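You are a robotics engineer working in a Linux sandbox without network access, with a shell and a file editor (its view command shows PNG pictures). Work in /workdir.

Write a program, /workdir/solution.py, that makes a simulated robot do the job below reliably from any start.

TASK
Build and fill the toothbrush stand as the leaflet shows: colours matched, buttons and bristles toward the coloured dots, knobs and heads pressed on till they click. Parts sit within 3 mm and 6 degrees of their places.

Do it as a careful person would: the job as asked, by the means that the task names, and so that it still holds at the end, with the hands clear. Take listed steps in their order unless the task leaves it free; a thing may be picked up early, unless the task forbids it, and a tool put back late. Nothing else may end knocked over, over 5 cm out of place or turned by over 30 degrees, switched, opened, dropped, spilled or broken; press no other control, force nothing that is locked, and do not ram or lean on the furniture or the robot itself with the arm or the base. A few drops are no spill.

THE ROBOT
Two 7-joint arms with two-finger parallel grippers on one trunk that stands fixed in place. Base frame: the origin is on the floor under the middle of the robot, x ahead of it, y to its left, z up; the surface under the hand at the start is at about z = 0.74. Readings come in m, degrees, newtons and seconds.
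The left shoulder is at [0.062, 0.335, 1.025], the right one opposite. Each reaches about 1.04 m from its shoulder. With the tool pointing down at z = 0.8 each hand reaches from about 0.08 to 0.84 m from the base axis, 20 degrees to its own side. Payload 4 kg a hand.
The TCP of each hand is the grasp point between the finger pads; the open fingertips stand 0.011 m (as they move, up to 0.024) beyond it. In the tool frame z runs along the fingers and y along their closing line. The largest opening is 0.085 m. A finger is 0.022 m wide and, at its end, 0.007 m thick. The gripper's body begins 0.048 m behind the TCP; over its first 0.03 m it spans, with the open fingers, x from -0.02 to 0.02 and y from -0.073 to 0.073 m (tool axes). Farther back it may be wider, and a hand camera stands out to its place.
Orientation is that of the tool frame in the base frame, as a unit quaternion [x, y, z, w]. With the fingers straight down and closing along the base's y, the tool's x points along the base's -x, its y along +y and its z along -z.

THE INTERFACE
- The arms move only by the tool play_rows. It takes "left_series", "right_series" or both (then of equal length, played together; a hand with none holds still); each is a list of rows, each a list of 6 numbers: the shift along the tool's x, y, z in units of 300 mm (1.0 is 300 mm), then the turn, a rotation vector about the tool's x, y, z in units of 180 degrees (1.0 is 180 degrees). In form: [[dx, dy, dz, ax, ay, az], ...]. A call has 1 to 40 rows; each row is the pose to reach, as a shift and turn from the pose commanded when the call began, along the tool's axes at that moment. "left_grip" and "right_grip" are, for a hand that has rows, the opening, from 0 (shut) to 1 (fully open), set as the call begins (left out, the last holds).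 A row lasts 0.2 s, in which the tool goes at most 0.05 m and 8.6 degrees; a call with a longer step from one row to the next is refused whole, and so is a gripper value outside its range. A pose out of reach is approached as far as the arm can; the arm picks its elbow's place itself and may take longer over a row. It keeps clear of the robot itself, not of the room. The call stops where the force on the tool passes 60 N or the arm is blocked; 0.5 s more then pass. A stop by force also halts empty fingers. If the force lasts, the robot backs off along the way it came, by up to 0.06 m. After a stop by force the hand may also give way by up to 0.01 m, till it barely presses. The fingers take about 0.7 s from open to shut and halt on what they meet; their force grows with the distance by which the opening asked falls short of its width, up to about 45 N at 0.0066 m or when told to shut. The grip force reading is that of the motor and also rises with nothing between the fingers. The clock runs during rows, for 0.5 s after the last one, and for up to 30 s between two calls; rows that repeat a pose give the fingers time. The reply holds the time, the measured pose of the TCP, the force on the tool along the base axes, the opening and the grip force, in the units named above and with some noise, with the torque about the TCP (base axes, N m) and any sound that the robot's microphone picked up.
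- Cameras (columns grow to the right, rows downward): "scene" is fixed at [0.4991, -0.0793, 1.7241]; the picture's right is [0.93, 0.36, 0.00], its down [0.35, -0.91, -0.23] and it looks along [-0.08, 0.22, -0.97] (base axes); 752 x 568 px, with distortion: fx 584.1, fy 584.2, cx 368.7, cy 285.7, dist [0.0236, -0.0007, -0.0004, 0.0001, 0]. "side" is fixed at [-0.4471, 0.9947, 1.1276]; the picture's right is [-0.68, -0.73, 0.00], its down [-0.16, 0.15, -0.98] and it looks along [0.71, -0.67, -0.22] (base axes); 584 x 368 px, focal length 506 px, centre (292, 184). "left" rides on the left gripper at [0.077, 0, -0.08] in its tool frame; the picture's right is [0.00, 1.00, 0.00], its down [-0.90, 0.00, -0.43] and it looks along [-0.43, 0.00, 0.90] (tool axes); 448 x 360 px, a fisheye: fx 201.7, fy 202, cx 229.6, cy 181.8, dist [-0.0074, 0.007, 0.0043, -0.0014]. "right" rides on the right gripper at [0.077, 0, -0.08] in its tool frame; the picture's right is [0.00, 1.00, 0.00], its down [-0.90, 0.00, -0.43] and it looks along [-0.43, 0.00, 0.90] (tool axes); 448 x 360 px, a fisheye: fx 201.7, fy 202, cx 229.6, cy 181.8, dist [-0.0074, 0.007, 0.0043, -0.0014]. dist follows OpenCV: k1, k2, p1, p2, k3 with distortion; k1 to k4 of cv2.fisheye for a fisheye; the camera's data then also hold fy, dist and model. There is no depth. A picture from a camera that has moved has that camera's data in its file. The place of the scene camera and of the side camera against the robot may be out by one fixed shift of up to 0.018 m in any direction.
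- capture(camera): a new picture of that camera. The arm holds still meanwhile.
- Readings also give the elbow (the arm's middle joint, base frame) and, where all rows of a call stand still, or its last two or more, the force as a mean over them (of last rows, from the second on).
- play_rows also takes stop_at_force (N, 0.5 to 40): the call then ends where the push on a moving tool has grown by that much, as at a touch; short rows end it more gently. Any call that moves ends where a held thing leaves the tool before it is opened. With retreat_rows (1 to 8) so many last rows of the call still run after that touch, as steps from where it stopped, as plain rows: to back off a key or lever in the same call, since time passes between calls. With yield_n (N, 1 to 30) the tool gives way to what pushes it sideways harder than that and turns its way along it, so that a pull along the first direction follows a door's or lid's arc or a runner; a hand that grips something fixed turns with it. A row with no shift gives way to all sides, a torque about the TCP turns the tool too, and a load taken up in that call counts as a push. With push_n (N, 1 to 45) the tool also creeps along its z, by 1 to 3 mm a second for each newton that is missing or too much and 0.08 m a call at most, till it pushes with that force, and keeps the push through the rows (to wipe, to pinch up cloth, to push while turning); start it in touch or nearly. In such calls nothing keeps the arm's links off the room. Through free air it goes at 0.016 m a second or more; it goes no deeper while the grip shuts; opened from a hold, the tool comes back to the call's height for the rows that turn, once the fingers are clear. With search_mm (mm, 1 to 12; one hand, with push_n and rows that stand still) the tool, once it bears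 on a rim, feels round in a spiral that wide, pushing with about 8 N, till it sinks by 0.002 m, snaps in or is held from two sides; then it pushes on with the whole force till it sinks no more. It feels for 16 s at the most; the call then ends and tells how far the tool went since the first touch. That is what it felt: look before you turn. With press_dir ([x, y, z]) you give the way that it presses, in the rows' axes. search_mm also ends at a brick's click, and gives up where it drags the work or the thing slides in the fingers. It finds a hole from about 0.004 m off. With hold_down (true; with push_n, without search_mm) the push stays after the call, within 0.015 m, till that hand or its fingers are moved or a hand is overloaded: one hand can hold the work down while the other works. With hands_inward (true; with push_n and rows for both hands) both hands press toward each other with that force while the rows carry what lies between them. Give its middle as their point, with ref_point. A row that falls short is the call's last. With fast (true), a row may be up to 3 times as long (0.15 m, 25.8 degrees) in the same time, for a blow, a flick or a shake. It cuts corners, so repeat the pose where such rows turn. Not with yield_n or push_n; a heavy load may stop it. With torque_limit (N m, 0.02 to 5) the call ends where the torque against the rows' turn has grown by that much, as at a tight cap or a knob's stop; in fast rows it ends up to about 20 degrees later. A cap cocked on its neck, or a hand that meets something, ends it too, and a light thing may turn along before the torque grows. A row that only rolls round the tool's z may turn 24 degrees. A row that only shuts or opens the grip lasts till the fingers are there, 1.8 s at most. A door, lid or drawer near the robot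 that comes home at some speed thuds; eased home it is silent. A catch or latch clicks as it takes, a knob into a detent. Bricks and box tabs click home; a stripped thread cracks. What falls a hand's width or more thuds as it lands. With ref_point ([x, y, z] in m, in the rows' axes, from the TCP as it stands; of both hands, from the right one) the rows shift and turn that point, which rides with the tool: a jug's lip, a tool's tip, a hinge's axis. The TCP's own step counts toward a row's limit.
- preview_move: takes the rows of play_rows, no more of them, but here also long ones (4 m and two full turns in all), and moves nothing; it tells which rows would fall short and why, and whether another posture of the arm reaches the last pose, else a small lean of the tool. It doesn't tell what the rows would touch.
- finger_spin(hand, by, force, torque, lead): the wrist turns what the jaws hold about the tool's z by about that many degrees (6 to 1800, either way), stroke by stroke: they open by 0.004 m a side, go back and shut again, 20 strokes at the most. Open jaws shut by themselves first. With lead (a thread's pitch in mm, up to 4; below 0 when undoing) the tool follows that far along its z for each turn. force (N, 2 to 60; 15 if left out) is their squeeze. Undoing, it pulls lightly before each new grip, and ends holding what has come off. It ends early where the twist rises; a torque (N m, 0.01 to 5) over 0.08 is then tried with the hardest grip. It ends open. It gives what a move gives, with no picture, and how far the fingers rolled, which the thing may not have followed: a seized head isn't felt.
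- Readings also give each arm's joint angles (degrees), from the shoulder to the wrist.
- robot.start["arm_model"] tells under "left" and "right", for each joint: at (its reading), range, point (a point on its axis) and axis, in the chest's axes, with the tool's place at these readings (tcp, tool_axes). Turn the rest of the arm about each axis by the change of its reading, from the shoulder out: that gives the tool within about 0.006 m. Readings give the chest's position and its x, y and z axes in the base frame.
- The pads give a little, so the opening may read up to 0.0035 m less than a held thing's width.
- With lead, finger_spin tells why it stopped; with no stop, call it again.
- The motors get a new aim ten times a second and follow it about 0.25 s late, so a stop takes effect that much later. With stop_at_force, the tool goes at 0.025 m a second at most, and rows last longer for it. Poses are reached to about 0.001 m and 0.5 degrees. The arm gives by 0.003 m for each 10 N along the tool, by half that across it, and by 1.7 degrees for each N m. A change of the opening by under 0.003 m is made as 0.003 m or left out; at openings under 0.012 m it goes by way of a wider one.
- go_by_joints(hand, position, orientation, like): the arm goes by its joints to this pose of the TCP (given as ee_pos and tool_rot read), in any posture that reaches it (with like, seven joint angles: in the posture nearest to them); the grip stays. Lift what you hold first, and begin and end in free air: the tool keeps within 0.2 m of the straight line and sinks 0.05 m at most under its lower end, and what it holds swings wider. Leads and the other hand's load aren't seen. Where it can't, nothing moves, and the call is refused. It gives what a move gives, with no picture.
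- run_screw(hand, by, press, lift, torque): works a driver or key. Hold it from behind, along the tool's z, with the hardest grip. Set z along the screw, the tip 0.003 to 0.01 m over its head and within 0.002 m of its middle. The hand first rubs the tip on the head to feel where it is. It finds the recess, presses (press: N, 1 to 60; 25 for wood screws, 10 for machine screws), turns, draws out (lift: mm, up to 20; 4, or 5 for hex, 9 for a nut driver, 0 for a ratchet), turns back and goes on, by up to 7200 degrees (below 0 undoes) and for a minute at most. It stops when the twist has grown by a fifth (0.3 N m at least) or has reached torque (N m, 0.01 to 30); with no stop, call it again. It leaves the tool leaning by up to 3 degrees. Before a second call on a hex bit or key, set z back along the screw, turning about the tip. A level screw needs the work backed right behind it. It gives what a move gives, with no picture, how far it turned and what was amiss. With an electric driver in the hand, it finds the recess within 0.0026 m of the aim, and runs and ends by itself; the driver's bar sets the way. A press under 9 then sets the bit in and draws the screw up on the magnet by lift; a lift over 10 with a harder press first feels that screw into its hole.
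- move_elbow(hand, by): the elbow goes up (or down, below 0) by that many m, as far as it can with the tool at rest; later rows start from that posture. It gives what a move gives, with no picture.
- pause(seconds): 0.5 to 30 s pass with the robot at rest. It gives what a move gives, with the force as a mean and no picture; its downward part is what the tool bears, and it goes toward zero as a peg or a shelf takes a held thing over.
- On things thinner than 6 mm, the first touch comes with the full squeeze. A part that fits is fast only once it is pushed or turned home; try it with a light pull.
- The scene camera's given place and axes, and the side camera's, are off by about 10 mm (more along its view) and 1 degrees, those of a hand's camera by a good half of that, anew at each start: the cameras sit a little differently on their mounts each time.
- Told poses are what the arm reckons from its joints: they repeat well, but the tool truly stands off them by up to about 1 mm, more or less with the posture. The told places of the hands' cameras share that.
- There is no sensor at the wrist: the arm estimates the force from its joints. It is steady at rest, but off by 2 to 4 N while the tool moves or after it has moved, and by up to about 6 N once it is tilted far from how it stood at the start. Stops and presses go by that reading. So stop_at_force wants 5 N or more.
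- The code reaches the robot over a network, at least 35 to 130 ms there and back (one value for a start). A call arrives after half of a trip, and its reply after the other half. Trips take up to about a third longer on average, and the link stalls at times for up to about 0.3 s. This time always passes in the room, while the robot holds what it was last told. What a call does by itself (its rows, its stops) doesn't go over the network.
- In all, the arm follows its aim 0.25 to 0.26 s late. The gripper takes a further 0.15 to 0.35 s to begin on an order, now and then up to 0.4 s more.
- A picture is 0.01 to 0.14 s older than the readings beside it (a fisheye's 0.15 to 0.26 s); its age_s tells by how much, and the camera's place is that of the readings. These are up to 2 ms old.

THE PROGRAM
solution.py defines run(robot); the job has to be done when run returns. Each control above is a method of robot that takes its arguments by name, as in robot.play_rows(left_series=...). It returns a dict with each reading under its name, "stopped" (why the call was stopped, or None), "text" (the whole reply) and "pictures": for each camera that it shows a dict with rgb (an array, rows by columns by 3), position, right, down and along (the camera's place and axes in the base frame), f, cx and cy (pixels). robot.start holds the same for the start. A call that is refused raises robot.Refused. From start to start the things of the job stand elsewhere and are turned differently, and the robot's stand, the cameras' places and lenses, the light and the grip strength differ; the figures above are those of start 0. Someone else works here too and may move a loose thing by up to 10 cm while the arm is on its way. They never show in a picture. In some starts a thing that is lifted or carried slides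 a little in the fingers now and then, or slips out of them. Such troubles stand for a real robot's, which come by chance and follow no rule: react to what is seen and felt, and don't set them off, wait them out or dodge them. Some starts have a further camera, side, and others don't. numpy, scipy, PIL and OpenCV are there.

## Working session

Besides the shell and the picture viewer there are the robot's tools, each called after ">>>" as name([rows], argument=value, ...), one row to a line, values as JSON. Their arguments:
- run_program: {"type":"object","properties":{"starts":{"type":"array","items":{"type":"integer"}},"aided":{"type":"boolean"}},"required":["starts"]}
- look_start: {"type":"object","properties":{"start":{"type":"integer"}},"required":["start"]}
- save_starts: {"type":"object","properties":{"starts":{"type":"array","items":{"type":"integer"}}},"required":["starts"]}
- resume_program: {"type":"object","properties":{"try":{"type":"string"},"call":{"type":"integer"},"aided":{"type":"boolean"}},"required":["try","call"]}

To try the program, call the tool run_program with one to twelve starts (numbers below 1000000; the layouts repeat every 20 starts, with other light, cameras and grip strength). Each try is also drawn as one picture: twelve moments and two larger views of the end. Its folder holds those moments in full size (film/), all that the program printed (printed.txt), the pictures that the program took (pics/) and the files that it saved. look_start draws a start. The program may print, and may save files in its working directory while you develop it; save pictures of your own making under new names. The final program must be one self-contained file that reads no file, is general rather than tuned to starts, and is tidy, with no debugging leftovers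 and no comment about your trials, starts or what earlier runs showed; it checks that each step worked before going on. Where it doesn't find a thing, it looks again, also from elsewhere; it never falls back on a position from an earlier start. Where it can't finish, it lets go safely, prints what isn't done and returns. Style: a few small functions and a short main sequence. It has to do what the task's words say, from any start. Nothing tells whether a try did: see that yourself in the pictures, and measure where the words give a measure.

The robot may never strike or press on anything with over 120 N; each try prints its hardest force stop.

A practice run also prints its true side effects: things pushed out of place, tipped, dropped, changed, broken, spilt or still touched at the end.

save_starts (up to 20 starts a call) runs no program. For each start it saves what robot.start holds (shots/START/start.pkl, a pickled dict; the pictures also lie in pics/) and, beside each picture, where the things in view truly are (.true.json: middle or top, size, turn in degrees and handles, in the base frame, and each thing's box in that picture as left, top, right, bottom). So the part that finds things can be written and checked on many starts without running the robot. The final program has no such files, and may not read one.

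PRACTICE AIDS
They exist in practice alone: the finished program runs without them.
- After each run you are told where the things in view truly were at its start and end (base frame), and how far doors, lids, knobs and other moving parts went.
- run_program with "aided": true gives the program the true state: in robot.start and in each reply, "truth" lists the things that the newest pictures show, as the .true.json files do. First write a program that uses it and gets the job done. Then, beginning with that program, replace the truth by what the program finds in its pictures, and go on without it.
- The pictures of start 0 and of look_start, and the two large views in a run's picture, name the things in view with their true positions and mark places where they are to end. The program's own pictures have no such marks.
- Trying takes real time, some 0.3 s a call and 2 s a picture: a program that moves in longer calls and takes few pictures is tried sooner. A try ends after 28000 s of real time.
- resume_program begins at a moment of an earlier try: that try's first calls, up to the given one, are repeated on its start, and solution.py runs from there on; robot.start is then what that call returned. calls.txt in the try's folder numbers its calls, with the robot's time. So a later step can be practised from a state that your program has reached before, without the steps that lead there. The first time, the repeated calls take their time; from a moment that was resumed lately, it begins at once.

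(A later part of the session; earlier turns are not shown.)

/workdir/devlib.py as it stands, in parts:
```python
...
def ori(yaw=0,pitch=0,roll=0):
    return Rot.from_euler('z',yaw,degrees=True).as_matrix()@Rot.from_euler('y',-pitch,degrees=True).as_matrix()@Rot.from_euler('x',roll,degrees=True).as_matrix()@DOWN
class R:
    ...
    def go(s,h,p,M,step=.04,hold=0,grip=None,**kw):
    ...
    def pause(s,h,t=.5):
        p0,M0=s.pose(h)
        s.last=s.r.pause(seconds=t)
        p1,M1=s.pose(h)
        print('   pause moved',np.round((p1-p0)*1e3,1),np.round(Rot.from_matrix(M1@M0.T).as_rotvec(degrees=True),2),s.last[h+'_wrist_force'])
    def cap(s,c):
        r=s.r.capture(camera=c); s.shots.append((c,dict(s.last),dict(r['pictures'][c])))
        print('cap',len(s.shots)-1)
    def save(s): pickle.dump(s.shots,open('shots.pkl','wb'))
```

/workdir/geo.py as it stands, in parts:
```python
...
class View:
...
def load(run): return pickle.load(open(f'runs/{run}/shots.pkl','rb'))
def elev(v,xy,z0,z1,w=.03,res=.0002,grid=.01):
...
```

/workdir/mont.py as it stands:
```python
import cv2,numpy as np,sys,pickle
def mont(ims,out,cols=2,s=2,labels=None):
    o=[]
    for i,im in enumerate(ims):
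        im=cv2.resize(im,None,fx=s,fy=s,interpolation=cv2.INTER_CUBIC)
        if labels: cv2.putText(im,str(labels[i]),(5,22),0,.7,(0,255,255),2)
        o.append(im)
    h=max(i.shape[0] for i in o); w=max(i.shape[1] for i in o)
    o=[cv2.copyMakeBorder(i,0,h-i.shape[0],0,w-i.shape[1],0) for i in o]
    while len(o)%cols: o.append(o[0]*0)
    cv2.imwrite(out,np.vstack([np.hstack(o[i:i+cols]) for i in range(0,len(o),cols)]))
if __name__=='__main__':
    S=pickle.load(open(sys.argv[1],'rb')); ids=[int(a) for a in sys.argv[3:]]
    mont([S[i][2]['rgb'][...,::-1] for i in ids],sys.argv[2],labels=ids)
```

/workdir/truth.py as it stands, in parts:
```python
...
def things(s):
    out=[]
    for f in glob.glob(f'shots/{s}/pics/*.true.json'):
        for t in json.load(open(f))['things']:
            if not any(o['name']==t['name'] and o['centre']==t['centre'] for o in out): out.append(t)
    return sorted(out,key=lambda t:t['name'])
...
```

View /workdir/v/a.png

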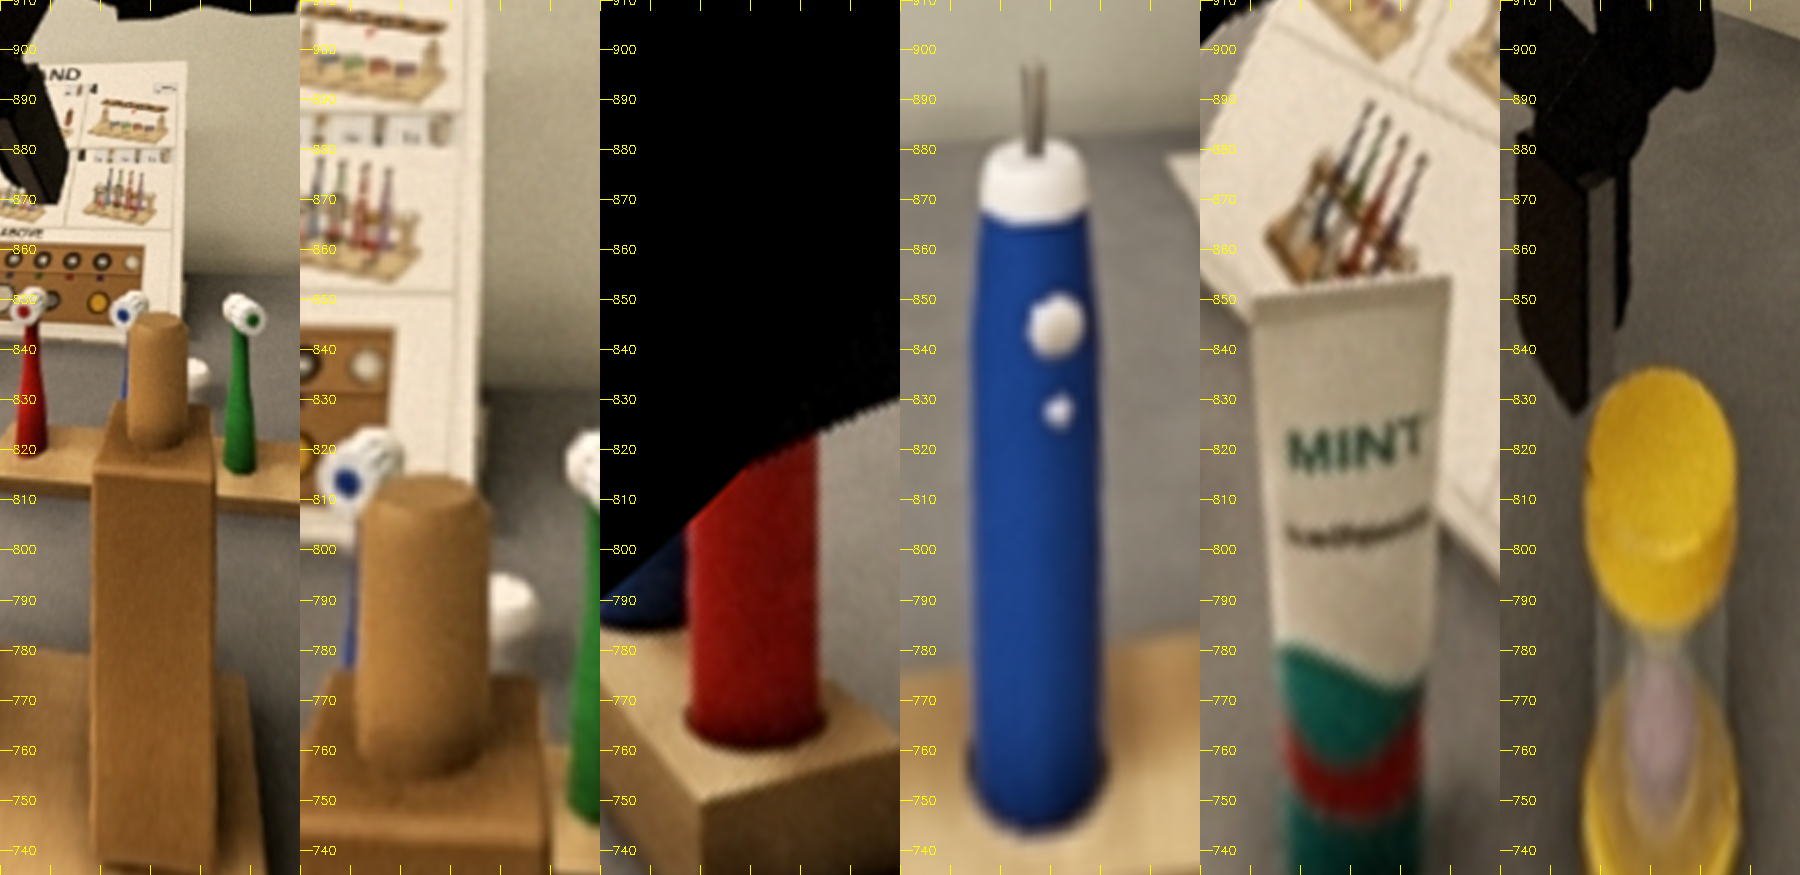

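View /workdir/v/b.png

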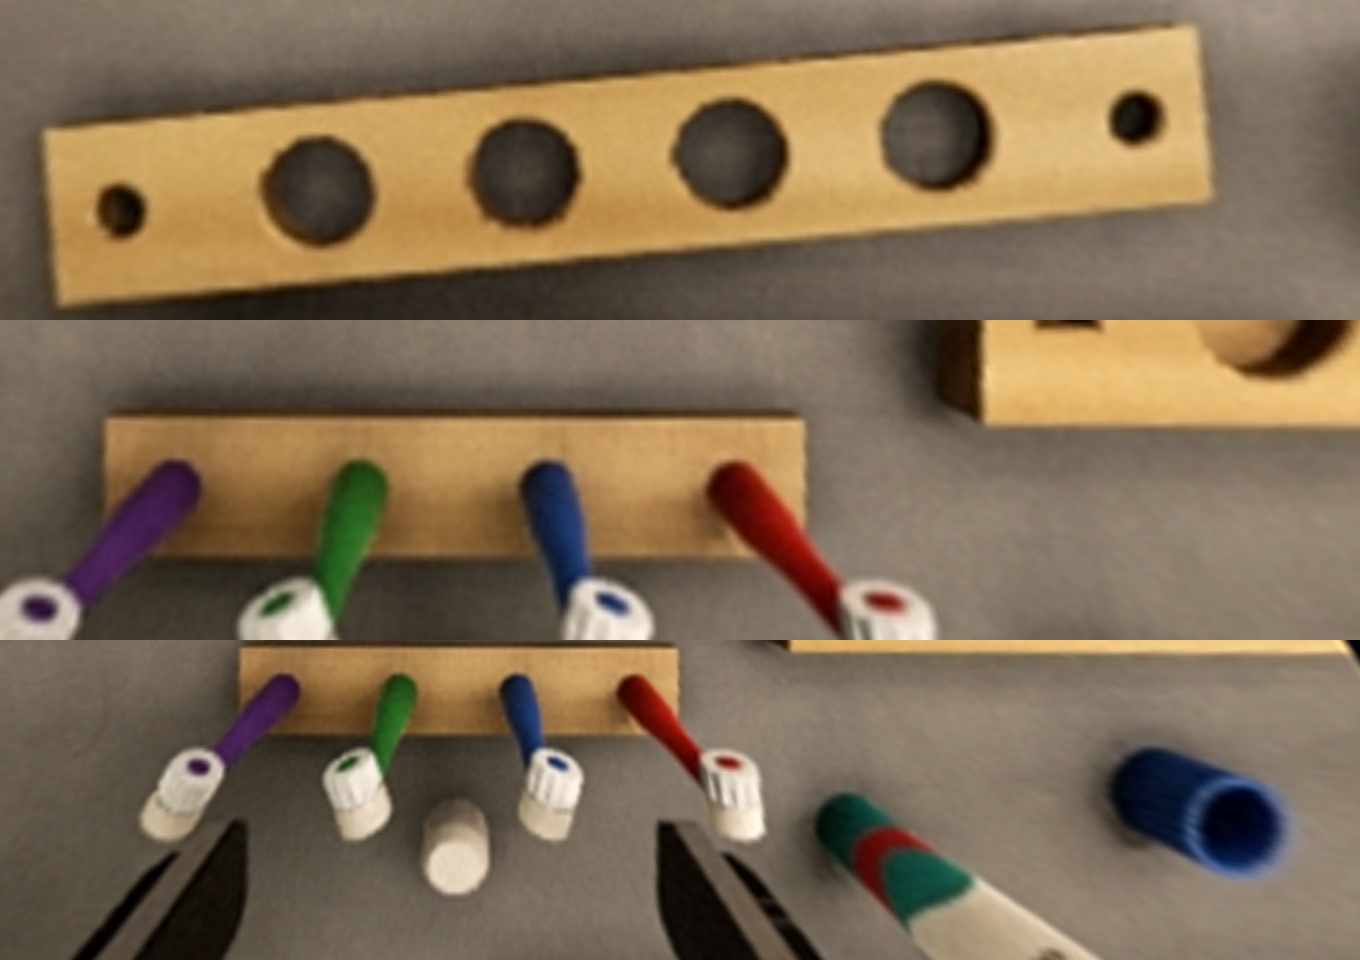

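```bash
cd /workdir; cat > kin.py <<'E'
import numpy as np,pickle
from scipy.spatial.transform import Rotation as Rot
from scipy.optimize import least_squares
from devlib import ori
class Kin:
    def __init__(s,start,h):
        m=start['arm_model'][h]; s.m={k:np.array(v,float) for k,v in m.items()}; s.o=np.array(start['chest position'])
    def fk(s,q):
        R=np.eye(3); t=np.zeros(3); m=s.m; pts=[];ax=[]
        for a,p,d in zip(m['axis'],m['point'],np.radians(q-m['at'])):
            pts.append(R@p+t+s.o); ax.append(R@a)
            Q=Rot.from_rotvec(a*d).as_matrix(); t=t+R@(p-Q@p); R=R@Q
        return R@m['tcp']+t+s.o,R@m['tool_axes'].T,np.array(pts),np.array(ax)
    def ik(s,p,M,q,fix=2):
        q=np.array(q,float)
        for i in range(60):
            p0,M0,pts,ax=s.fk(q); e=np.r_[p-p0,.3*Rot.from_matrix(M@M0.T).as_rotvec()]
            if np.abs(e).max()<1e-4: return q
            J=np.hstack([np.cross(ax,p0-pts),.3*ax]).T; J[:,fix]=0
            d=J.T@np.linalg.solve(J@J.T+1e-4*np.eye(6),e); q+=np.degrees(d)*min(1,.3/np.abs(d).max())
        return None
if __name__=='__main__':
    from truth import things
    np.set_printoptions(suppress=True,precision=3,linewidth=200)
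    for s in range(20):
        T=things(s); r=[t for t in T if t['name']=='red toothbrush handle'][0]['centre']
        off=np.array(r[:2])-[.5,.355]; print(s,'base',off+[.418,.149],' '.join('%s(%.2f,%.2f)'%(t['name'].split()[0][:3] if 'knob' not in t['name'] else 'kn',t['centre'][0]-off[0],t['centre'][1]-off[1]) for t in T if 'handle' not in t['name'] and 'square' not in t['name']))
    st=pickle.load(open('shots/0/start.pkl','rb'))
    for h,sg in (('left',1),('right',-1)):
        k=Kin(st,h)
        for y in (.335,.1,-.1,-.2):
          for z in (.8,1.):
            for yaw in (90,30):
              q=k.ik(np.array([.45,y*sg,z]),ori(yaw*sg),[0,30,0,90,0,60,180-yaw])
              print(h,y*sg,z,yaw*sg,q, k.fk(q)[2][3] if q is not None else '')
E
python3 kin.py
```

```text
0 base [0.418 0.149] blu(0.55,0.17) bru(0.30,0.12) gre(0.57,0.32) min(0.56,0.04) kn(0.57,-0.13) kn(0.29,-0.09) pur(0.35,0.45) red(0.27,0.52) rin(0.29,0.36) san(0.29,-0.16)
1 base [ 0.468 -0.051] blu(0.38,0.49) bru(0.27,0.08) gre(0.28,0.31) min(0.38,-0.18) kn(0.47,-0.25) kn(0.23,-0.12) pur(0.23,0.46) red(0.66,0.41) rin(0.59,0.23) san(0.59,0.05)
2 base [0.418 0.049] blu(0.42,0.58) bru(0.26,0.15) gre(0.42,0.46) min(0.58,0.01) kn(0.28,-0.08) kn(0.55,0.10) pur(0.40,0.36) red(0.23,0.47) rin(0.58,0.40) san(0.46,-0.16)
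3 base [0.418 0.049] blu(0.30,0.54) bru(0.29,0.14) gre(0.55,0.23) min(0.59,-0.21) kn(0.42,-0.26) kn(0.35,-0.18) pur(0.58,0.48) red(0.40,0.46) rin(0.25,0.35) san(0.64,-0.10)
4 base [ 0.418 -0.001] blu(0.58,0.42) bru(0.28,0.07) gre(0.41,0.47) min(0.39,-0.21) kn(0.54,0.01) kn(0.58,-0.20) pur(0.33,0.43) red(0.27,0.53) rin(0.70,0.43) san(0.26,-0.16)
5 base [ 0.418 -0.051] blu(0.26,0.38) bru(0.29,0.19) gre(0.59,0.46) min(0.60,-0.23) kn(0.56,-0.05) kn(0.26,-0.08) pur(0.53,0.62) red(0.33,0.46) rin(0.37,0.57) san(0.34,-0.16)
6 base [ 0.418 -0.001] blu(0.27,0.59) bru(0.26,0.22) gre(0.64,0.52) min(0.26,-0.29) kn(0.35,-0.14) kn(0.58,-0.13) pur(0.57,0.37) red(0.57,0.25) rin(0.35,0.50) san(0.28,-0.11)
7 base [0.518 0.099] blu(0.67,0.45) bru(0.25,0.14) gre(0.41,0.57) min(0.32,-0.19) kn(0.24,-0.08) kn(0.33,-0.05) pur(0.36,0.39) red(0.43,0.47) rin(0.31,0.52) san(0.33,-0.11)
8 base [ 0.418 -0.001] blu(0.39,0.50) bru(0.23,0.04) gre(0.31,0.42) min(0.31,-0.03) kn(0.66,-0.12) kn(0.34,-0.20) pur(0.43,0.59) red(0.24,0.45) rin(0.28,0.33) san(0.49,-0.27)
9 base [ 0.468 -0.001] blu(0.31,0.47) bru(0.28,0.20) gre(0.37,0.38) min(0.66,-0.15) kn(0.35,-0.17) kn(0.45,-0.03) pur(0.66,0.43) red(0.42,0.51) rin(0.55,0.60) san(0.55,0.05)
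10 base [ 0.468 -0.001] blu(0.60,0.49) bru(0.26,0.24) gre(0.34,0.36) min(0.59,-0.08) kn(0.32,-0.24) kn(0.33,-0.16) pur(0.53,0.02) red(0.57,0.15) rin(0.25,0.53) san(0.44,-0.32)
11 base [ 0.468 -0.001] blu(0.27,0.38) bru(0.29,0.12) gre(0.41,0.37) min(0.29,-0.09) kn(0.28,-0.20) kn(0.57,-0.12) pur(0.31,0.52) red(0.42,0.52) rin(0.61,0.47) san(0.59,-0.30)
12 base [ 0.468 -0.001] blu(0.58,0.28) bru(0.23,0.11) gre(0.72,0.51) min(0.56,-0.06) kn(0.36,-0.26) kn(0.30,-0.11) pur(0.55,0.20) red(0.29,0.37) rin(0.42,0.49) san(0.33,-0.03)
13 base [0.418 0.049] blu(0.65,0.34) bru(0.24,0.11) gre(0.38,0.42) min(0.46,-0.24) kn(0.57,-0.17) kn(0.54,0.19) pur(0.25,0.53) red(0.37,0.52) rin(0.56,0.63) san(0.48,-0.30)
14 base [ 0.468 -0.001] blu(0.34,0.40) bru(0.24,0.19) gre(0.68,0.46) min(0.59,-0.07) kn(0.61,-0.20) kn(0.42,-0.30) pur(0.53,0.22) red(0.24,0.45) rin(0.37,0.54) san(0.24,-0.17)
15 base [ 0.518 -0.051] blu(0.39,0.61) bru(0.27,0.10) gre(0.63,0.40) min(0.62,-0.23) kn(0.36,-0.20) kn(0.34,-0.05) pur(0.36,0.53) red(0.41,0.41) rin(0.27,0.35) san(0.42,-0.19)
16 base [ 0.418 -0.001] blu(0.37,0.46) bru(0.25,0.20) gre(0.62,0.43) min(0.35,-0.29) kn(0.37,-0.17) kn(0.60,-0.24) pur(0.47,0.61) red(0.64,0.52) rin(0.30,0.55) san(0.57,-0.08)
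17 base [ 0.518 -0.051] blu(0.24,0.39) bru(0.23,0.14) gre(0.36,0.56) min(0.26,-0.05) kn(0.52,0.15) kn(0.38,-0.25) pur(0.53,0.22) red(0.38,0.39) rin(0.59,0.47) san(0.58,0.10)
18 base [0.418 0.149] blu(0.25,0.55) bru(0.25,0.22) gre(0.39,0.64) min(0.58,-0.14) kn(0.45,-0.13) kn(0.30,-0.20) pur(0.56,0.42) red(0.68,0.48) rin(0.61,0.60) san(0.40,-0.27)
19 base [0.418 0.149] blu(0.30,0.62) bru(0.27,0.11) gre(0.57,0.35) min(0.56,-0.01) kn(0.57,-0.08) kn(0.31,-0.18) pur(0.28,0.35) red(0.56,0.24) rin(0.54,0.62) san(0.56,0.05)
left 0.335 0.8 90 [ -0.961  32.733   0.    116.17   -0.002  31.089  90.973] [0.288 0.339 1.379]
left 0.335 0.8 30 [ -0.966  32.731   0.    116.175  -0.002  31.086 150.978] [0.288 0.339 1.379]
left 0.335 1.0 90 [-0.96  13.873  0.    99.283  0.005 66.836 90.966] [0.161 0.337 1.433]
left 0.335 1.0 30 [ -0.965  13.869   0.     99.288   0.005  66.834 150.971] [0.161 0.337 1.433]
left 0.1 0.8 90 [ 30.345  37.894   0.    103.959  -0.001  38.139  59.665] [0.286 0.204 1.357]
left 0.1 0.8 30 [ 30.343  37.89    0.    103.967  -0.001  38.134 119.667] [0.286 0.204 1.357]
left 0.1 1.0 90 [30.345 21.84   0.    87.806  0.005 70.345 59.66 ] [0.198 0.255 1.415]
left 0.1 1.0 30 [ 30.344  21.834   0.     87.814   0.005  70.342 119.662] [0.198 0.255 1.415]
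left -0.1 0.8 90 [47.654 50.488  0.    75.079  0.002 54.42  42.353] [0.283 0.093 1.292]
left -0.1 0.8 30 [ 47.654  50.483   0.     75.091   0.002  54.414 102.353] [0.283 0.093 1.292]
left -0.1 1.0 90 [47.654 39.625  0.    57.539  0.005 82.82  42.35 ] [0.245 0.135 1.349]
left -0.1 1.0 30 [ 47.654  39.618   0.     57.553   0.005  82.814 102.35 ] [0.245 0.135 1.349]
left -0.2 0.8 90 [53.532 60.819  0.    51.676  0.003 67.489 36.474] [0.283 0.038 1.23 ]
left -0.2 0.8 30 [53.532 60.812  0.    51.692  0.003 67.48  96.473] [0.283 0.038 1.23 ]
left -0.2 1.0 90 [53.532 55.509  0.    25.963  0.006 98.505 36.472] [0.271 0.054 1.263]
left -0.2 1.0 30 [53.532 55.496  0.    25.992  0.006 98.49  96.471] [0.27  0.054 1.263]
right -0.335 0.8 -90 [ -0.898  32.734   0.    116.176  -0.008  31.079  90.91 ] [ 0.288 -0.339  1.379]
right -0.335 0.8 -30 [ -0.902  32.732   0.    116.179  -0.008  31.077 150.914] [ 0.288 -0.339  1.379]
right -0.335 1.0 -90 [-0.898 13.875  0.    99.293 -0.004 66.822 90.905] [ 0.161 -0.337  1.433]
right -0.335 1.0 -30 [ -0.901  13.873   0.     99.296  -0.003  66.821 150.909] [ 0.161 -0.337  1.433]
right -0.1 0.8 -90 [ 30.393  37.912   0.    103.926  -0.007  38.152  59.619] [ 0.286 -0.204  1.357]
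right -0.1 0.8 -30 [ 30.391  37.909   0.    103.931  -0.007  38.149 119.62 ] [ 0.286 -0.204  1.357]
right -0.1 1.0 -90 [30.393 21.867  0.    87.777 -0.004 70.345 59.615] [ 0.198 -0.256  1.415]
right -0.1 1.0 -30 [ 30.391  21.864   0.     87.782  -0.004  70.344 119.616] [ 0.198 -0.256  1.415]
right 0.1 0.8 -90 [47.684 50.522  0.    75.013 -0.006 54.452 42.325] [ 0.283 -0.094  1.292]
right 0.1 0.8 -30 [ 47.684  50.519   0.     75.021  -0.006  54.448 102.325] [ 0.283 -0.094  1.292]
right 0.1 1.0 -90 [47.684 39.673  0.    57.465 -0.005 82.847 42.322] [ 0.245 -0.135  1.349]
right 0.1 1.0 -30 [ 47.683  39.668   0.     57.474  -0.004  82.843 102.323] [ 0.245 -0.135  1.349]
right 0.2 0.8 -90 [53.556 60.87   0.    51.573 -0.006 67.542 36.451] [ 0.283 -0.038  1.23 ]
right 0.2 0.8 -30 [53.556 60.865  0.    51.583 -0.006 67.536 96.451] [ 0.283 -0.038  1.23 ]
right 0.2 1.0 -90 [53.555 55.606  0.    25.774 -0.005 98.6   36.449] [ 0.271 -0.054  1.262]
right 0.2 1.0 -30 [53.555 55.597  0.    25.793 -0.005 98.59  96.449] [ 0.271 -0.054  1.262]
```

```bash
cd /workdir; cat > solution.py <<'E'
import sys; sys.path.insert(0,'/workdir')
from devlib import *
from kin import Kin
def run(robot):
    r=R(robot)
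    for h,sg in (('left',1),('right',-1)):
        k=Kin(robot.start,h); p=np.array([.42,.3*sg,1.08]); M=ori(60*sg)
        q=k.ik(p,M,[0,30,0,90,0,60,120])
        r.last=robot.go_by_joints(hand=h,position=list(p),orientation=list(Rot.from_matrix(M).as_quat()),like=list(q))
        print(q,r.last['text'])
    h='left'
    for p,y,pt in [([.44,.15,.95],90,0),([.42,.14,.84],90,0),([.47,.14,.82],20,0),([.40,.14,.86],160,0),([.46,.12,.86],20,25),([.42,.14,.86],90,-20)]:
        r.go(h,p,ori(y,pt))
        for i in range(3): r.pause(h)
        r.cap(h)
        for i in range(3): r.go(h,p,ori(y,pt))
        r.cap(h)
    r.go(h,[.42,.14,.84],ori(90))
    for g in (.7,.5,.3,.15,0):
        r.go(h,[.42,.14,.84],ori(90),grip=g,hold=3); r.cap(h)
    r.go(h,[.42,.14,.95],ori(90))
    r.go('right',[.36,-.14,1.02],ori(-90,-60))
    r.go('right',[.36,-.14,1.02],ori(-90,-60))
    r.go('right',[.36,-.14,1.02],ori(-45,0))
    r.go('right',[.42,-.14,1.02],ori(0,0))
    r.go(h,[.42,.2,1.0],ori(90))
    for y in (45,0,-45,-90):
        r.go(h,[.42,.2,1.0],ori(max(y,10)));  r.cap('side')
    r.save()
E
```

```text
(no output)
```

>>> run_program(starts=[0])

```text
start 0: the program ran to its end; ended at 90 s after 81 calls; force stops 0; side effects: none; picture: runs/006_start0/film.png
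truly, at the start (base frame, m): square post middle [0.405, -0.059, 0.796], turned -90.0 degrees; square post middle [0.405, -0.121, 0.796], turned -90.0 degrees; brush rail middle [0.301, 0.118, 0.745], turned -85.0 degrees; blue drip cup middle [0.549, 0.169, 0.751], turned 57.0 degrees; blue toothbrush handle middle [0.5, 0.413, 0.824], turned -78.0 degrees; green drip cup middle [0.572, 0.322, 0.751], turned -92.0 degrees; green toothbrush handle middle [0.5, 0.529, 0.824], turned -115.0 degrees; red drip cup middle [0.274, 0.52, 0.751], turned -83.0 degrees; red toothbrush handle middle [0.5, 0.355, 0.824], turned -60.0 degrees; purple drip cup middle [0.354, 0.447, 0.751], turned 120.0 degrees; purple toothbrush handle middle [0.5, 0.471, 0.824], turned -98.0 degrees; rinsing beaker middle [0.289, 0.356, 0.776], turned 15.0 degrees; mint toothpaste middle [0.564, 0.04, 0.795], turned -20.0 degrees; sand timer middle [0.289, -0.158, 0.78], turned 139.0 degrees; post knob middle [0.567, -0.126, 0.75], turned -75.0 degrees; post knob middle [0.293, -0.093, 0.75], turned 110.0 degrees
truly, at the end (base frame, m): square post middle [0.405, -0.059, 0.796], turned -90.0 degrees; square post middle [0.405, -0.121, 0.796], turned -90.0 degrees; brush rail middle [0.301, 0.118, 0.745], turned -85.0 degrees; blue drip cup middle [0.549, 0.169, 0.751], turned 57.0 degrees; blue toothbrush handle middle [0.5, 0.413, 0.824], turned -78.0 degrees; green drip cup middle [0.572, 0.322, 0.751], turned -92.0 degrees; green toothbrush handle middle [0.5, 0.529, 0.824], turned -115.0 degrees; red drip cup middle [0.274, 0.52, 0.751], turned -83.0 degrees; red toothbrush handle middle [0.5, 0.355, 0.824], turned -60.0 degrees; purple drip cup middle [0.354, 0.447, 0.751], turned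 120.0 degrees; purple toothbrush handle middle [0.5, 0.471, 0.824], turned -98.0 degrees; rinsing beaker middle [0.289, 0.356, 0.776], turned 15.0 degrees; mint toothpaste middle [0.564, 0.04, 0.795], turned -20.0 degrees; sand timer middle [0.289, -0.158, 0.78], turned 139.0 degrees; post knob middle [0.567, -0.126, 0.75], turned -75.0 degrees; post knob middle [0.293, -0.093, 0.75], turned 110.0 degrees
1.4, 1.1, -0.3] 0.0853 0.0
cap 11
go left [0.42 0.14 0.84] err mm [0.5 0.3 0.4] [-0.57  0.41  0.16] None 67.5 [24.1, 29.6, -4.0, 110.6, 1.9, 40.0, 60.7] [-0.2, 1.0, 1.9] 0.0853 0.0
go left [0.42 0.14 0.84] err mm [-0.4 -0.1  0.2] [ 0.16 -0.16 -0.16] None 68.9 [25.4, 29.4, -3.4, 110.9, 3.0, 39.6, 59.5] [1.6, 1.4, 0.3] 0.0592 0.2
cap 12
go left [0.42 0.14 0.84] err mm [ 0.  -0.1 -0.2] [ 0.16 -0.16 -0.16] None 70.3 [25.4, 29.5, -3.4, 110.9, 3.0, 39.6, 59.5] [1.0, 0.2, 0.9] 0.0423 0.1
cap 13
go left [0.42 0.14 0.84] err mm [ 0.3 -0.2 -0.2] [ 0.    0.32 -0.16] None 71.8 [24.9, 29.7, -3.7, 110.5, 2.6, 40.1, 60.1] [-0.2, 1.1, 0.8] 0.0252 0.1
cap 14
go left [0.42 0.14 0.84] err mm [ 0.1 -0.1 -0.1] [-0.24 -0.41  0.32] None 73.2 [25.0, 29.3, -3.5, 111.3, 2.6, 39.0, 59.5] [0.4, 0.2, 0.7] 0.0124 0.1
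cap 15
go left [0.42 0.14 0.84] err mm [0.1 0.8 0.1] [-0.24  0.24 -0.16] None 74.6 [24.6, 29.6, -3.8, 110.8, 2.5, 39.8, 60.3] [-0.3, 1.2, 1.4] 0.0 32.2
cap 16
go left [0.42 0.14 0.95] err mm [-1.  -1.2  0.7] [ 0.08 -0.24 -0.16] None 76.1 [24.1, 19.2, -5.1, 102.0, 2.1, 58.8, 60.2] [0.6, 0.7, 1.0] 0.0 32.8
go right [ 0.36 -0.14  1.02] err mm [ 0.   0.  -0.4] [-0.24  0.03  0.11] None 78.4 [-12.9, 16.9, 2.1, 126.5, -60.5, 74.8, 143.5] [-1.7, -1.1, 0.3] 0.0853 0.1
go right [ 0.36 -0.14  1.02] err mm [-0.1 -0.2 -0.1] [-0.2  -0.01  0.18] None 79.2 [-12.9, 16.9, 2.2, 126.4, -60.4, 74.9, 143.4] [-2.0, -0.5, 0.7] 0.0853 0.0
go right [ 0.36 -0.14  1.02] err mm [ 0.5  0.2 -0.1] [ 0.26  0.02 -0.18] None 81.8 [21.8, 8.8, -11.7, 102.2, 1.7, 69.0, 100.8] [0.9, -1.1, -2.3] 0.0853 0.0
go right [ 0.42 -0.14  1.02] err mm [ 0.4 -0.4  0.5] [ 0.11  0.11 -0.23] None 83.5 [14.6, 16.1, -17.0, 93.1, 4.7, 71.5, 147.4] [-1.9, -1.5, -0.6] 0.0853 0.1
go left [0.42 0.2  1.  ] err mm [0.  0.5 0.4] [-0.   -0.16  0.32] None 84.5 [16.7, 13.0, -3.6, 100.5, 1.0, 66.5, 69.1] [1.4, 0.8, 0.0] 0.0 32.6
go left [0.42 0.2  1.  ] err mm [ 0.6 -1.  -1. ] [ 0.36  0.03 -0.33] None 86.3 [11.0, 13.8, -11.2, 100.0, 3.2, 66.7, 112.1] [-0.7, 1.1, 0.6] 0.0 32.4
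cap 17
go left [0.42 0.2  1.  ] err mm [-0.2 -0.1  0.8] [0.21 0.25 0.21] None 87.9 [8.1, 13.8, -14.5, 99.8, 3.7, 67.0, 146.1] [-0.1, 1.4, -1.1] 0.0 32.9
cap 18
go left [0.42 0.2  1.  ] err mm [ 0.   0.1 -0.4] [-0.36  0.2   0.21] None 88.7 [7.7, 13.7, -14.5, 100.2, 3.3, 66.5, 146.7] [0.3, 0.8, 0.0] 0.0 32.3
cap 19
go left [0.42 0.2  1.  ] err mm [-0.3 -0.1 -0.2] [-0.2  -0.36 -0.36] None 89.6 [7.9, 13.4, -14.6, 100.6, 3.6, 66.0, 146.8] [-0.4, 0.4, -0.2] 0.0 32.6
cap 20
```

```bash
cd /workdir; cut -c1-210 runs/006_start0/printed.txt | grep -v '^cap' | sed -n '1,4p;18,22p;34,100p'
```

```text
[4.52204350e+00 6.98370766e+00 0.00000000e+00 9.26845580e+01
 6.08021516e-03 8.03209201e+01 1.15482752e+02] clock: 13.7
left_ee_pos: [0.4195, 0.2997, 1.08]
left_tool_rot: [-0.501, 0.866, -0.001, 0.002]
right_elbow: [0.172, -0.2319, 1.418]
chest position: [0.0001, -0.0002, 1.0247]
chest axes: [[1.0, 0.0, 0.0], [0.0, 1.0, 0.0], [0.0, 0.0, 1.0]]
[ 4.58970436e+00  6.99273236e+00  0.00000000e+00  9.26887934e+01
 -3.16230620e-03  8.03068077e+01  1.15417248e+02] clock: 16.2
right_wrist_torque: [0.15, 0.17, -0.1]
right_width: 0.0853
right_grasp_force: 0.1
right_joint angles: [6.4, 7.0, 2.4, 92.7, -0.5, 80.4, 115.9]
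right_elbow: [0.1119, -0.33, 1.442]
chest position: [0.0001, -0.0002, 1.0247]
chest axes: [[1.0, 0.0, 0.0], [0.0, 1.0, 0.0], [0.0, 0.0, 1.0]]
go left [0.44 0.15 0.95] err mm [-0.6 -0.5  0.2] [0.   0.32 0.08] None 17.8 [23.8, 21.0, -1.8, 99.2, 0.6, 60.1, 64.1] [-0.5, 2.7, 0.5] 0.0853 0.1
   pause moved [0.2 0.4 0. ] [-0.16  0.   -0.24] [-0.8, 1.7, 0.1]
   pause moved [ 0.   0.  -0.1] [0. 0. 0.] [-0.9, 1.6, 0.1]
   pause moved [0. 0. 0.] [0. 0. 0.] [-0.9, 1.7, 0.1]
go left [0.44 0.15 0.95] err mm [-0.4 -0.2  0.1] [-0.   -0.16 -0.16] None 21.8 [23.9, 20.6, -1.8, 99.7, 0.8, 59.4, 64.1] [-0.4, 1.8, -0.6] 0.0853 0.1
go left [0.44 0.15 0.95] err mm [0.7 0.3 0.5] [-0.   -0.16 -0.16] None 22.6 [23.8, 20.7, -1.8, 99.6, 0.8, 59.5, 64.2] [-1.3, 1.5, -0.1] 0.0853 0.0
go left [0.44 0.15 0.95] err mm [-0.1  0.  -0.7] [-0.24  0.24  0.49] None 23.3 [23.6, 21.0, -1.8, 99.5, 0.4, 59.7, 64.1] [-1.8, 1.4, 0.8] 0.0853 0.0
go left [0.42 0.14 0.84] err mm [0.  0.4 0.1] [ 0.08  0.08 -0.16] None 24.6 [25.9, 29.5, -2.4, 110.8, 2.0, 39.8, 60.6] [-0.8, 1.3, 1.3] 0.0853 0.0
   pause moved [0.  0.3 0.3] [ 0.08 -0.08 -0.  ] [-0.7, 1.4, 1.3]
   pause moved [0. 0. 0.] [0. 0. 0.] [-0.9, 1.4, 1.2]
   pause moved [0. 0. 0.] [0. 0. 0.] [-0.9, 1.5, 1.3]
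go left [0.42 0.14 0.84] err mm [ 0.3 -0.4  0.5] [ 0.16 -0.   -0.16] None 28.6 [25.9, 29.5, -2.4, 110.7, 1.9, 39.9, 60.5] [-1.3, 2.3, 1.2] 0.0853 0.1
go left [0.42 0.14 0.84] err mm [-0.2  0.8 -0.9] [ 0.16 -0.    0.  ] None 29.4 [25.8, 29.6, -2.4, 111.0, 1.9, 39.6, 60.6] [0.0, 0.7, 1.2] 0.0853 0.0
go left [0.42 0.14 0.84] err mm [-0.5 -0.6  0.5] [ 0.16 -0.   -0.16] None 30.2 [26.0, 29.4, -2.4, 110.9, 1.9, 39.8, 60.4] [0.9, 1.0, 0.7] 0.0853 0.0
go left [0.47 0.14 0.82] err mm [ 0.9 -0.5 -0.7] [-0.27  0.19  0.15] None 32.6 [9.6, 38.3, -22.4, 102.4, 19.8, 43.2, 117.5] [-0.2, 2.9, 1.4] 0.0853 0.0
   pause moved [-0.2  0.2  0.1] [ 0.02 -0.11  0.25] [-0.1, 2.7, 2.1]
   pause moved [0. 0. 0.] [0. 0. 0.] [0.0, 2.7, 2.0]
   pause moved [0. 0. 0.] [0. 0. 0.] [-0.2, 2.7, 2.0]
go left [0.47 0.14 0.82] err mm [-0.6  0.3  0.5] [-0.05 -0.36 -0.08] None 36.6 [9.9, 37.8, -22.2, 103.1, 20.2, 42.6, 117.2] [-0.5, 4.0, -0.5] 0.0853 0.0
go left [0.47 0.14 0.82] err mm [ 0.3  0.7 -0.5] [-0.27  0.19 -0.08] None 37.4 [9.5, 38.2, -22.5, 102.6, 19.9, 43.1, 117.8] [0.3, 1.7, 1.6] 0.0853 0.1
go left [0.47 0.14 0.82] err mm [-0.1 -0.2  0.3] [ 0.19  0.27 -0.08] None 38.2 [10.0, 38.3, -22.3, 102.1, 20.0, 43.9, 117.4] [0.7, 1.4, 0.8] 0.0853 0.0
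go left [0.4  0.14 0.86] err mm [ 0.  -0.9 -0.5] [ 0.03 -0.47  0.42] None 42.4 [41.9, 25.7, 17.0, 113.8, -10.6, 41.6, 1.1] [0.0, 2.1, 0.9] 0.0853 0.1
   pause moved [0.  0.3 0. ] [ 0.02  0.11 -0.23] [-0.1, 1.8, 0.9]
   pause moved [0. 0. 0.] [0. 0. 0.] [-0.1, 1.9, 0.8]
   pause moved [0. 0. 0.] [0. 0. 0.] [-0.1, 1.8, 0.7]
go left [0.4  0.14 0.86] err mm [ 0.  -0.3  0.5] [-0.11  0.02  0.19] None 46.4 [41.4, 25.7, 16.8, 113.3, -10.9, 42.4, 1.7] [0.0, 1.2, 0.7] 0.0853 0.1
go left [0.4  0.14 0.86] err mm [-0.3  0.8 -0.6] [-0.09  0.13 -0.28] None 47.2 [41.1, 25.8, 16.6, 113.5, -10.8, 42.2, 2.3] [-0.5, 2.1, 0.5] 0.0853 0.0
go left [0.4  0.14 0.86] err mm [ 0.  -0.6  0.4] [-0.09  0.13  0.19] None 48.0 [41.4, 25.8, 16.7, 113.3, -10.9, 42.4, 1.7] [-0.2, 3.7, 0.2] 0.0853 0.1
go left [0.46 0.12 0.86] err mm [-0.2 -0.1 -0.2] [ 0.37 -0.16 -0.22] None 52.3 [42.4, 27.8, -0.4, 117.1, 46.6, 31.8, 77.9] [-0.4, 1.8, -0.1] 0.0853 0.1
   pause moved [0.2 0.3 0. ] [-0.12 -0.13  0.08] [-0.8, 1.6, -1.4]
   pause moved [ 0.  -0.1  0. ] [0. 0. 0.] [-0.8, 1.6, -1.3]
   pause moved [0. 0. 0.] [0. 0. 0.] [-0.8, 1.6, -1.4]
go left [0.46 0.12 0.86] err mm [-0.1  0.  -0.2] [ 0.02  0.38 -0.16] None 56.3 [41.6, 27.7, -1.0, 116.8, 45.8, 31.9, 78.9] [-0.5, 2.4, -1.5] 0.0853 0.0
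go left [0.46 0.12 0.86] err mm [0.4 0.4 0.2] [ 0.23 -0.18 -0.13] None 57.1 [42.3, 27.7, -0.4, 117.1, 46.6, 31.8, 78.0] [-1.3, 2.4, -1.1] 0.0853 0.1
go left [0.46 0.12 0.86] err mm [ 0.  -0.5  0.1] [-0.22 -0.4   0.47] None 57.9 [42.5, 27.7, -0.2, 117.3, 46.7, 31.4, 77.1] [-2.0, 2.1, 0.5] 0.0853 0.2
go left [0.42 0.14 0.86] err mm [0.6 0.7 0.8] [ 0.04  0.37 -0.23] None 60.7 [-3.5, 28.0, -21.9, 116.7, -17.1, 33.1, 88.6] [1.5, 1.2, 1.7] 0.0853 0.1
   pause moved [ 0.  -0.4 -0.1] [ 0.01 -0.01 -0.08] [1.2, 1.1, 1.6]
   pause moved [0.  0.  0.1] [0. 0. 0.] [1.1, 1.0, 1.6]
   pause moved [0.  0.1 0. ] [0. 0. 0.] [1.2, 1.0, 1.7]
go left [0.42 0.14 0.86] err mm [-0.3  0.1 -0.3] [ 0.05 -0.07  0.09] None 64.8 [-3.1, 27.8, -21.9, 117.4, -17.2, 32.0, 88.2] [1.7, 1.6, 0.8] 0.0853 0.0
go left [0.42 0.14 0.86] err mm [-0.5  0.2 -0.2] [ 0.05 -0.07  0.09] None 65.5 [-3.2, 27.8, -21.9, 117.4, -17.2, 32.0, 88.2] [1.7, 1.6, 0.7] 0.0853 0.0
go left [0.42 0.14 0.86] err mm [-0.2 -0.8 -0.3] [ 0.21 -0.07  0.09] None 66.3 [-3.0, 27.8, -21.8, 117.3, -17.1, 32.1, 88.1] [1.4, 1.1, -0.3] 0.0853 0.0
go left [0.42 0.14 0.84] err mm [0.5 0.3 0.4] [-0.57  0.41  0.16] None 67.5 [24.1, 29.6, -4.0, 110.6, 1.9, 40.0, 60.7] [-0.2, 1.0, 1.9] 0.0853 0.0
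go left [0.42 0.14 0.84] err mm [-0.4 -0.1  0.2] [ 0.16 -0.16 -0.16] None 68.9 [25.4, 29.4, -3.4, 110.9, 3.0, 39.6, 59.5] [1.6, 1.4, 0.3] 0.0592 0.2
go left [0.42 0.14 0.84] err mm [ 0.  -0.1 -0.2] [ 0.16 -0.16 -0.16] None 70.3 [25.4, 29.5, -3.4, 110.9, 3.0, 39.6, 59.5] [1.0, 0.2, 0.9] 0.0423 0.1
go left [0.42 0.14 0.84] err mm [ 0.3 -0.2 -0.2] [ 0.    0.32 -0.16] None 71.8 [24.9, 29.7, -3.7, 110.5, 2.6, 40.1, 60.1] [-0.2, 1.1, 0.8] 0.0252 0.1
go left [0.42 0.14 0.84] err mm [ 0.1 -0.1 -0.1] [-0.24 -0.41  0.32] None 73.2 [25.0, 29.3, -3.5, 111.3, 2.6, 39.0, 59.5] [0.4, 0.2, 0.7] 0.0124 0.1
go left [0.42 0.14 0.84] err mm [0.1 0.8 0.1] [-0.24  0.24 -0.16] None 74.6 [24.6, 29.6, -3.8, 110.8, 2.5, 39.8, 60.3] [-0.3, 1.2, 1.4] 0.0 32.2
go left [0.42 0.14 0.95] err mm [-1.  -1.2  0.7] [ 0.08 -0.24 -0.16] None 76.1 [24.1, 19.2, -5.1, 102.0, 2.1, 58.8, 60.2] [0.6, 0.7, 1.0] 0.0 32.8
go right [ 0.36 -0.14  1.02] err mm [ 0.   0.  -0.4] [-0.24  0.03  0.11] None 78.4 [-12.9, 16.9, 2.1, 126.5, -60.5, 74.8, 143.5] [-1.7, -1.1, 0.3] 0.0853 0.1
go right [ 0.36 -0.14  1.02] err mm [-0.1 -0.2 -0.1] [-0.2  -0.01  0.18] None 79.2 [-12.9, 16.9, 2.2, 126.4, -60.4, 74.9, 143.4] [-2.0, -0.5, 0.7] 0.0853 0.0
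go right [ 0.36 -0.14  1.02] err mm [ 0.5  0.2 -0.1] [ 0.26  0.02 -0.18] None 81.8 [21.8, 8.8, -11.7, 102.2, 1.7, 69.0, 100.8] [0.9, -1.1, -2.3] 0.0853 0.0
go right [ 0.42 -0.14  1.02] err mm [ 0.4 -0.4  0.5] [ 0.11  0.11 -0.23] None 83.5 [14.6, 16.1, -17.0, 93.1, 4.7, 71.5, 147.4] [-1.9, -1.5, -0.6] 0.0853 0.1
go left [0.42 0.2  1.  ] err mm [0.  0.5 0.4] [-0.   -0.16  0.32] None 84.5 [16.7, 13.0, -3.6, 100.5, 1.0, 66.5, 69.1] [1.4, 0.8, 0.0] 0.0 32.6
go left [0.42 0.2  1.  ] err mm [ 0.6 -1.  -1. ] [ 0.36  0.03 -0.33] None 86.3 [11.0, 13.8, -11.2, 100.0, 3.2, 66.7, 112.1] [-0.7, 1.1, 0.6] 0.0 32.4
go left [0.42 0.2  1.  ] err mm [-0.2 -0.1  0.8] [0.21 0.25 0.21] None 87.9 [8.1, 13.8, -14.5, 99.8, 3.7, 67.0, 146.1] [-0.1, 1.4, -1.1] 0.0 32.9
go left [0.42 0.2  1.  ] err mm [ 0.   0.1 -0.4] [-0.36  0.2   0.21] None 88.7 [7.7, 13.7, -14.5, 100.2, 3.3, 66.5, 146.7] [0.3, 0.8, 0.0] 0.0 32.3
go left [0.42 0.2  1.  ] err mm [-0.3 -0.1 -0.2] [-0.2  -0.36 -0.36] None 89.6 [7.9, 13.4, -14.6, 100.6, 3.6, 66.0, 146.8] [-0.4, 0.4, -0.2] 0.0 32.6
```

```bash
cd /workdir; sed -e "s/^S=.*/S=load('006_start0')[:12]/" -e "s/^g=.*/g=np.array([[.4255,.0705+.052*i,.759] for i in range(4)])/" -e 's/mount0r/mount0l/' -e '/^from mont/,$d' t1.py > t1l.py; python3 t1l.py; python3 - <<'E'
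from geo import *
from mont import mont
S=load('006_start0')
ims=[]
for i in (17,18):
    v=View(S[i][2]); 
    v.k=np.zeros(5)
    ims.append(elev(v,[.42,.2],.96,1.26,w=.13,res=.0005,grid=.02))
ims+= [cv2.resize(S[i][2]['rgb'][...,::-1],None,fx=1.5,fy=1.5) for i in (14,16)]
mont(ims,'v/a.png',cols=2,s=1)
E
```

```text
[-4.26231929  2.17465884  1.39887438] [-0.39031183 -0.00139222  0.43169624]
[[0.4257 0.0714 0.7582]
 [0.426  0.1235 0.7581]
 [0.4259 0.1757 0.7582]
 [0.426  0.2279 0.7583]]
[[-0.  -0.1  0.1 -0.1  0.2 -0.   0.1 -0. ]
 [-0.1 -0.1  0.  -0.  -0.1  0.  -0.1  0. ]
 [ 0.  -0.2  0.1 -0.1  0.3 -0.2  0.1 -0.1]
 [-0.1  0.  -0.1  0.   0.  -0.1  0.  -0. ]
 [ 0.   0.5 -0.1  0.6 -0.2  0.5 -0.4  0.3]
 [-0.2 -1.  -0.1 -0.8  0.2 -0.7  0.2 -0.5]
 [ 0.   0.   0.1 -0.1  0.1 -0.1 -0.  -0. ]
 [-0.1  0.1 -0.1 -0.  -0.1 -0.  -0.1 -0. ]
 [-0.5 -0.4 -0.4 -0.3 -0.3 -0.2 -0.2 -0.1]
 [ 0.9  0.5  0.7  0.6  0.3  0.6  0.1  0.4]
 [ 0.   0.1 -0.   0.  -0.1  0.1  0.   0. ]
 [ 0.   0.2  0.   0.2  0.   0.1  0.1  0.1]]
```

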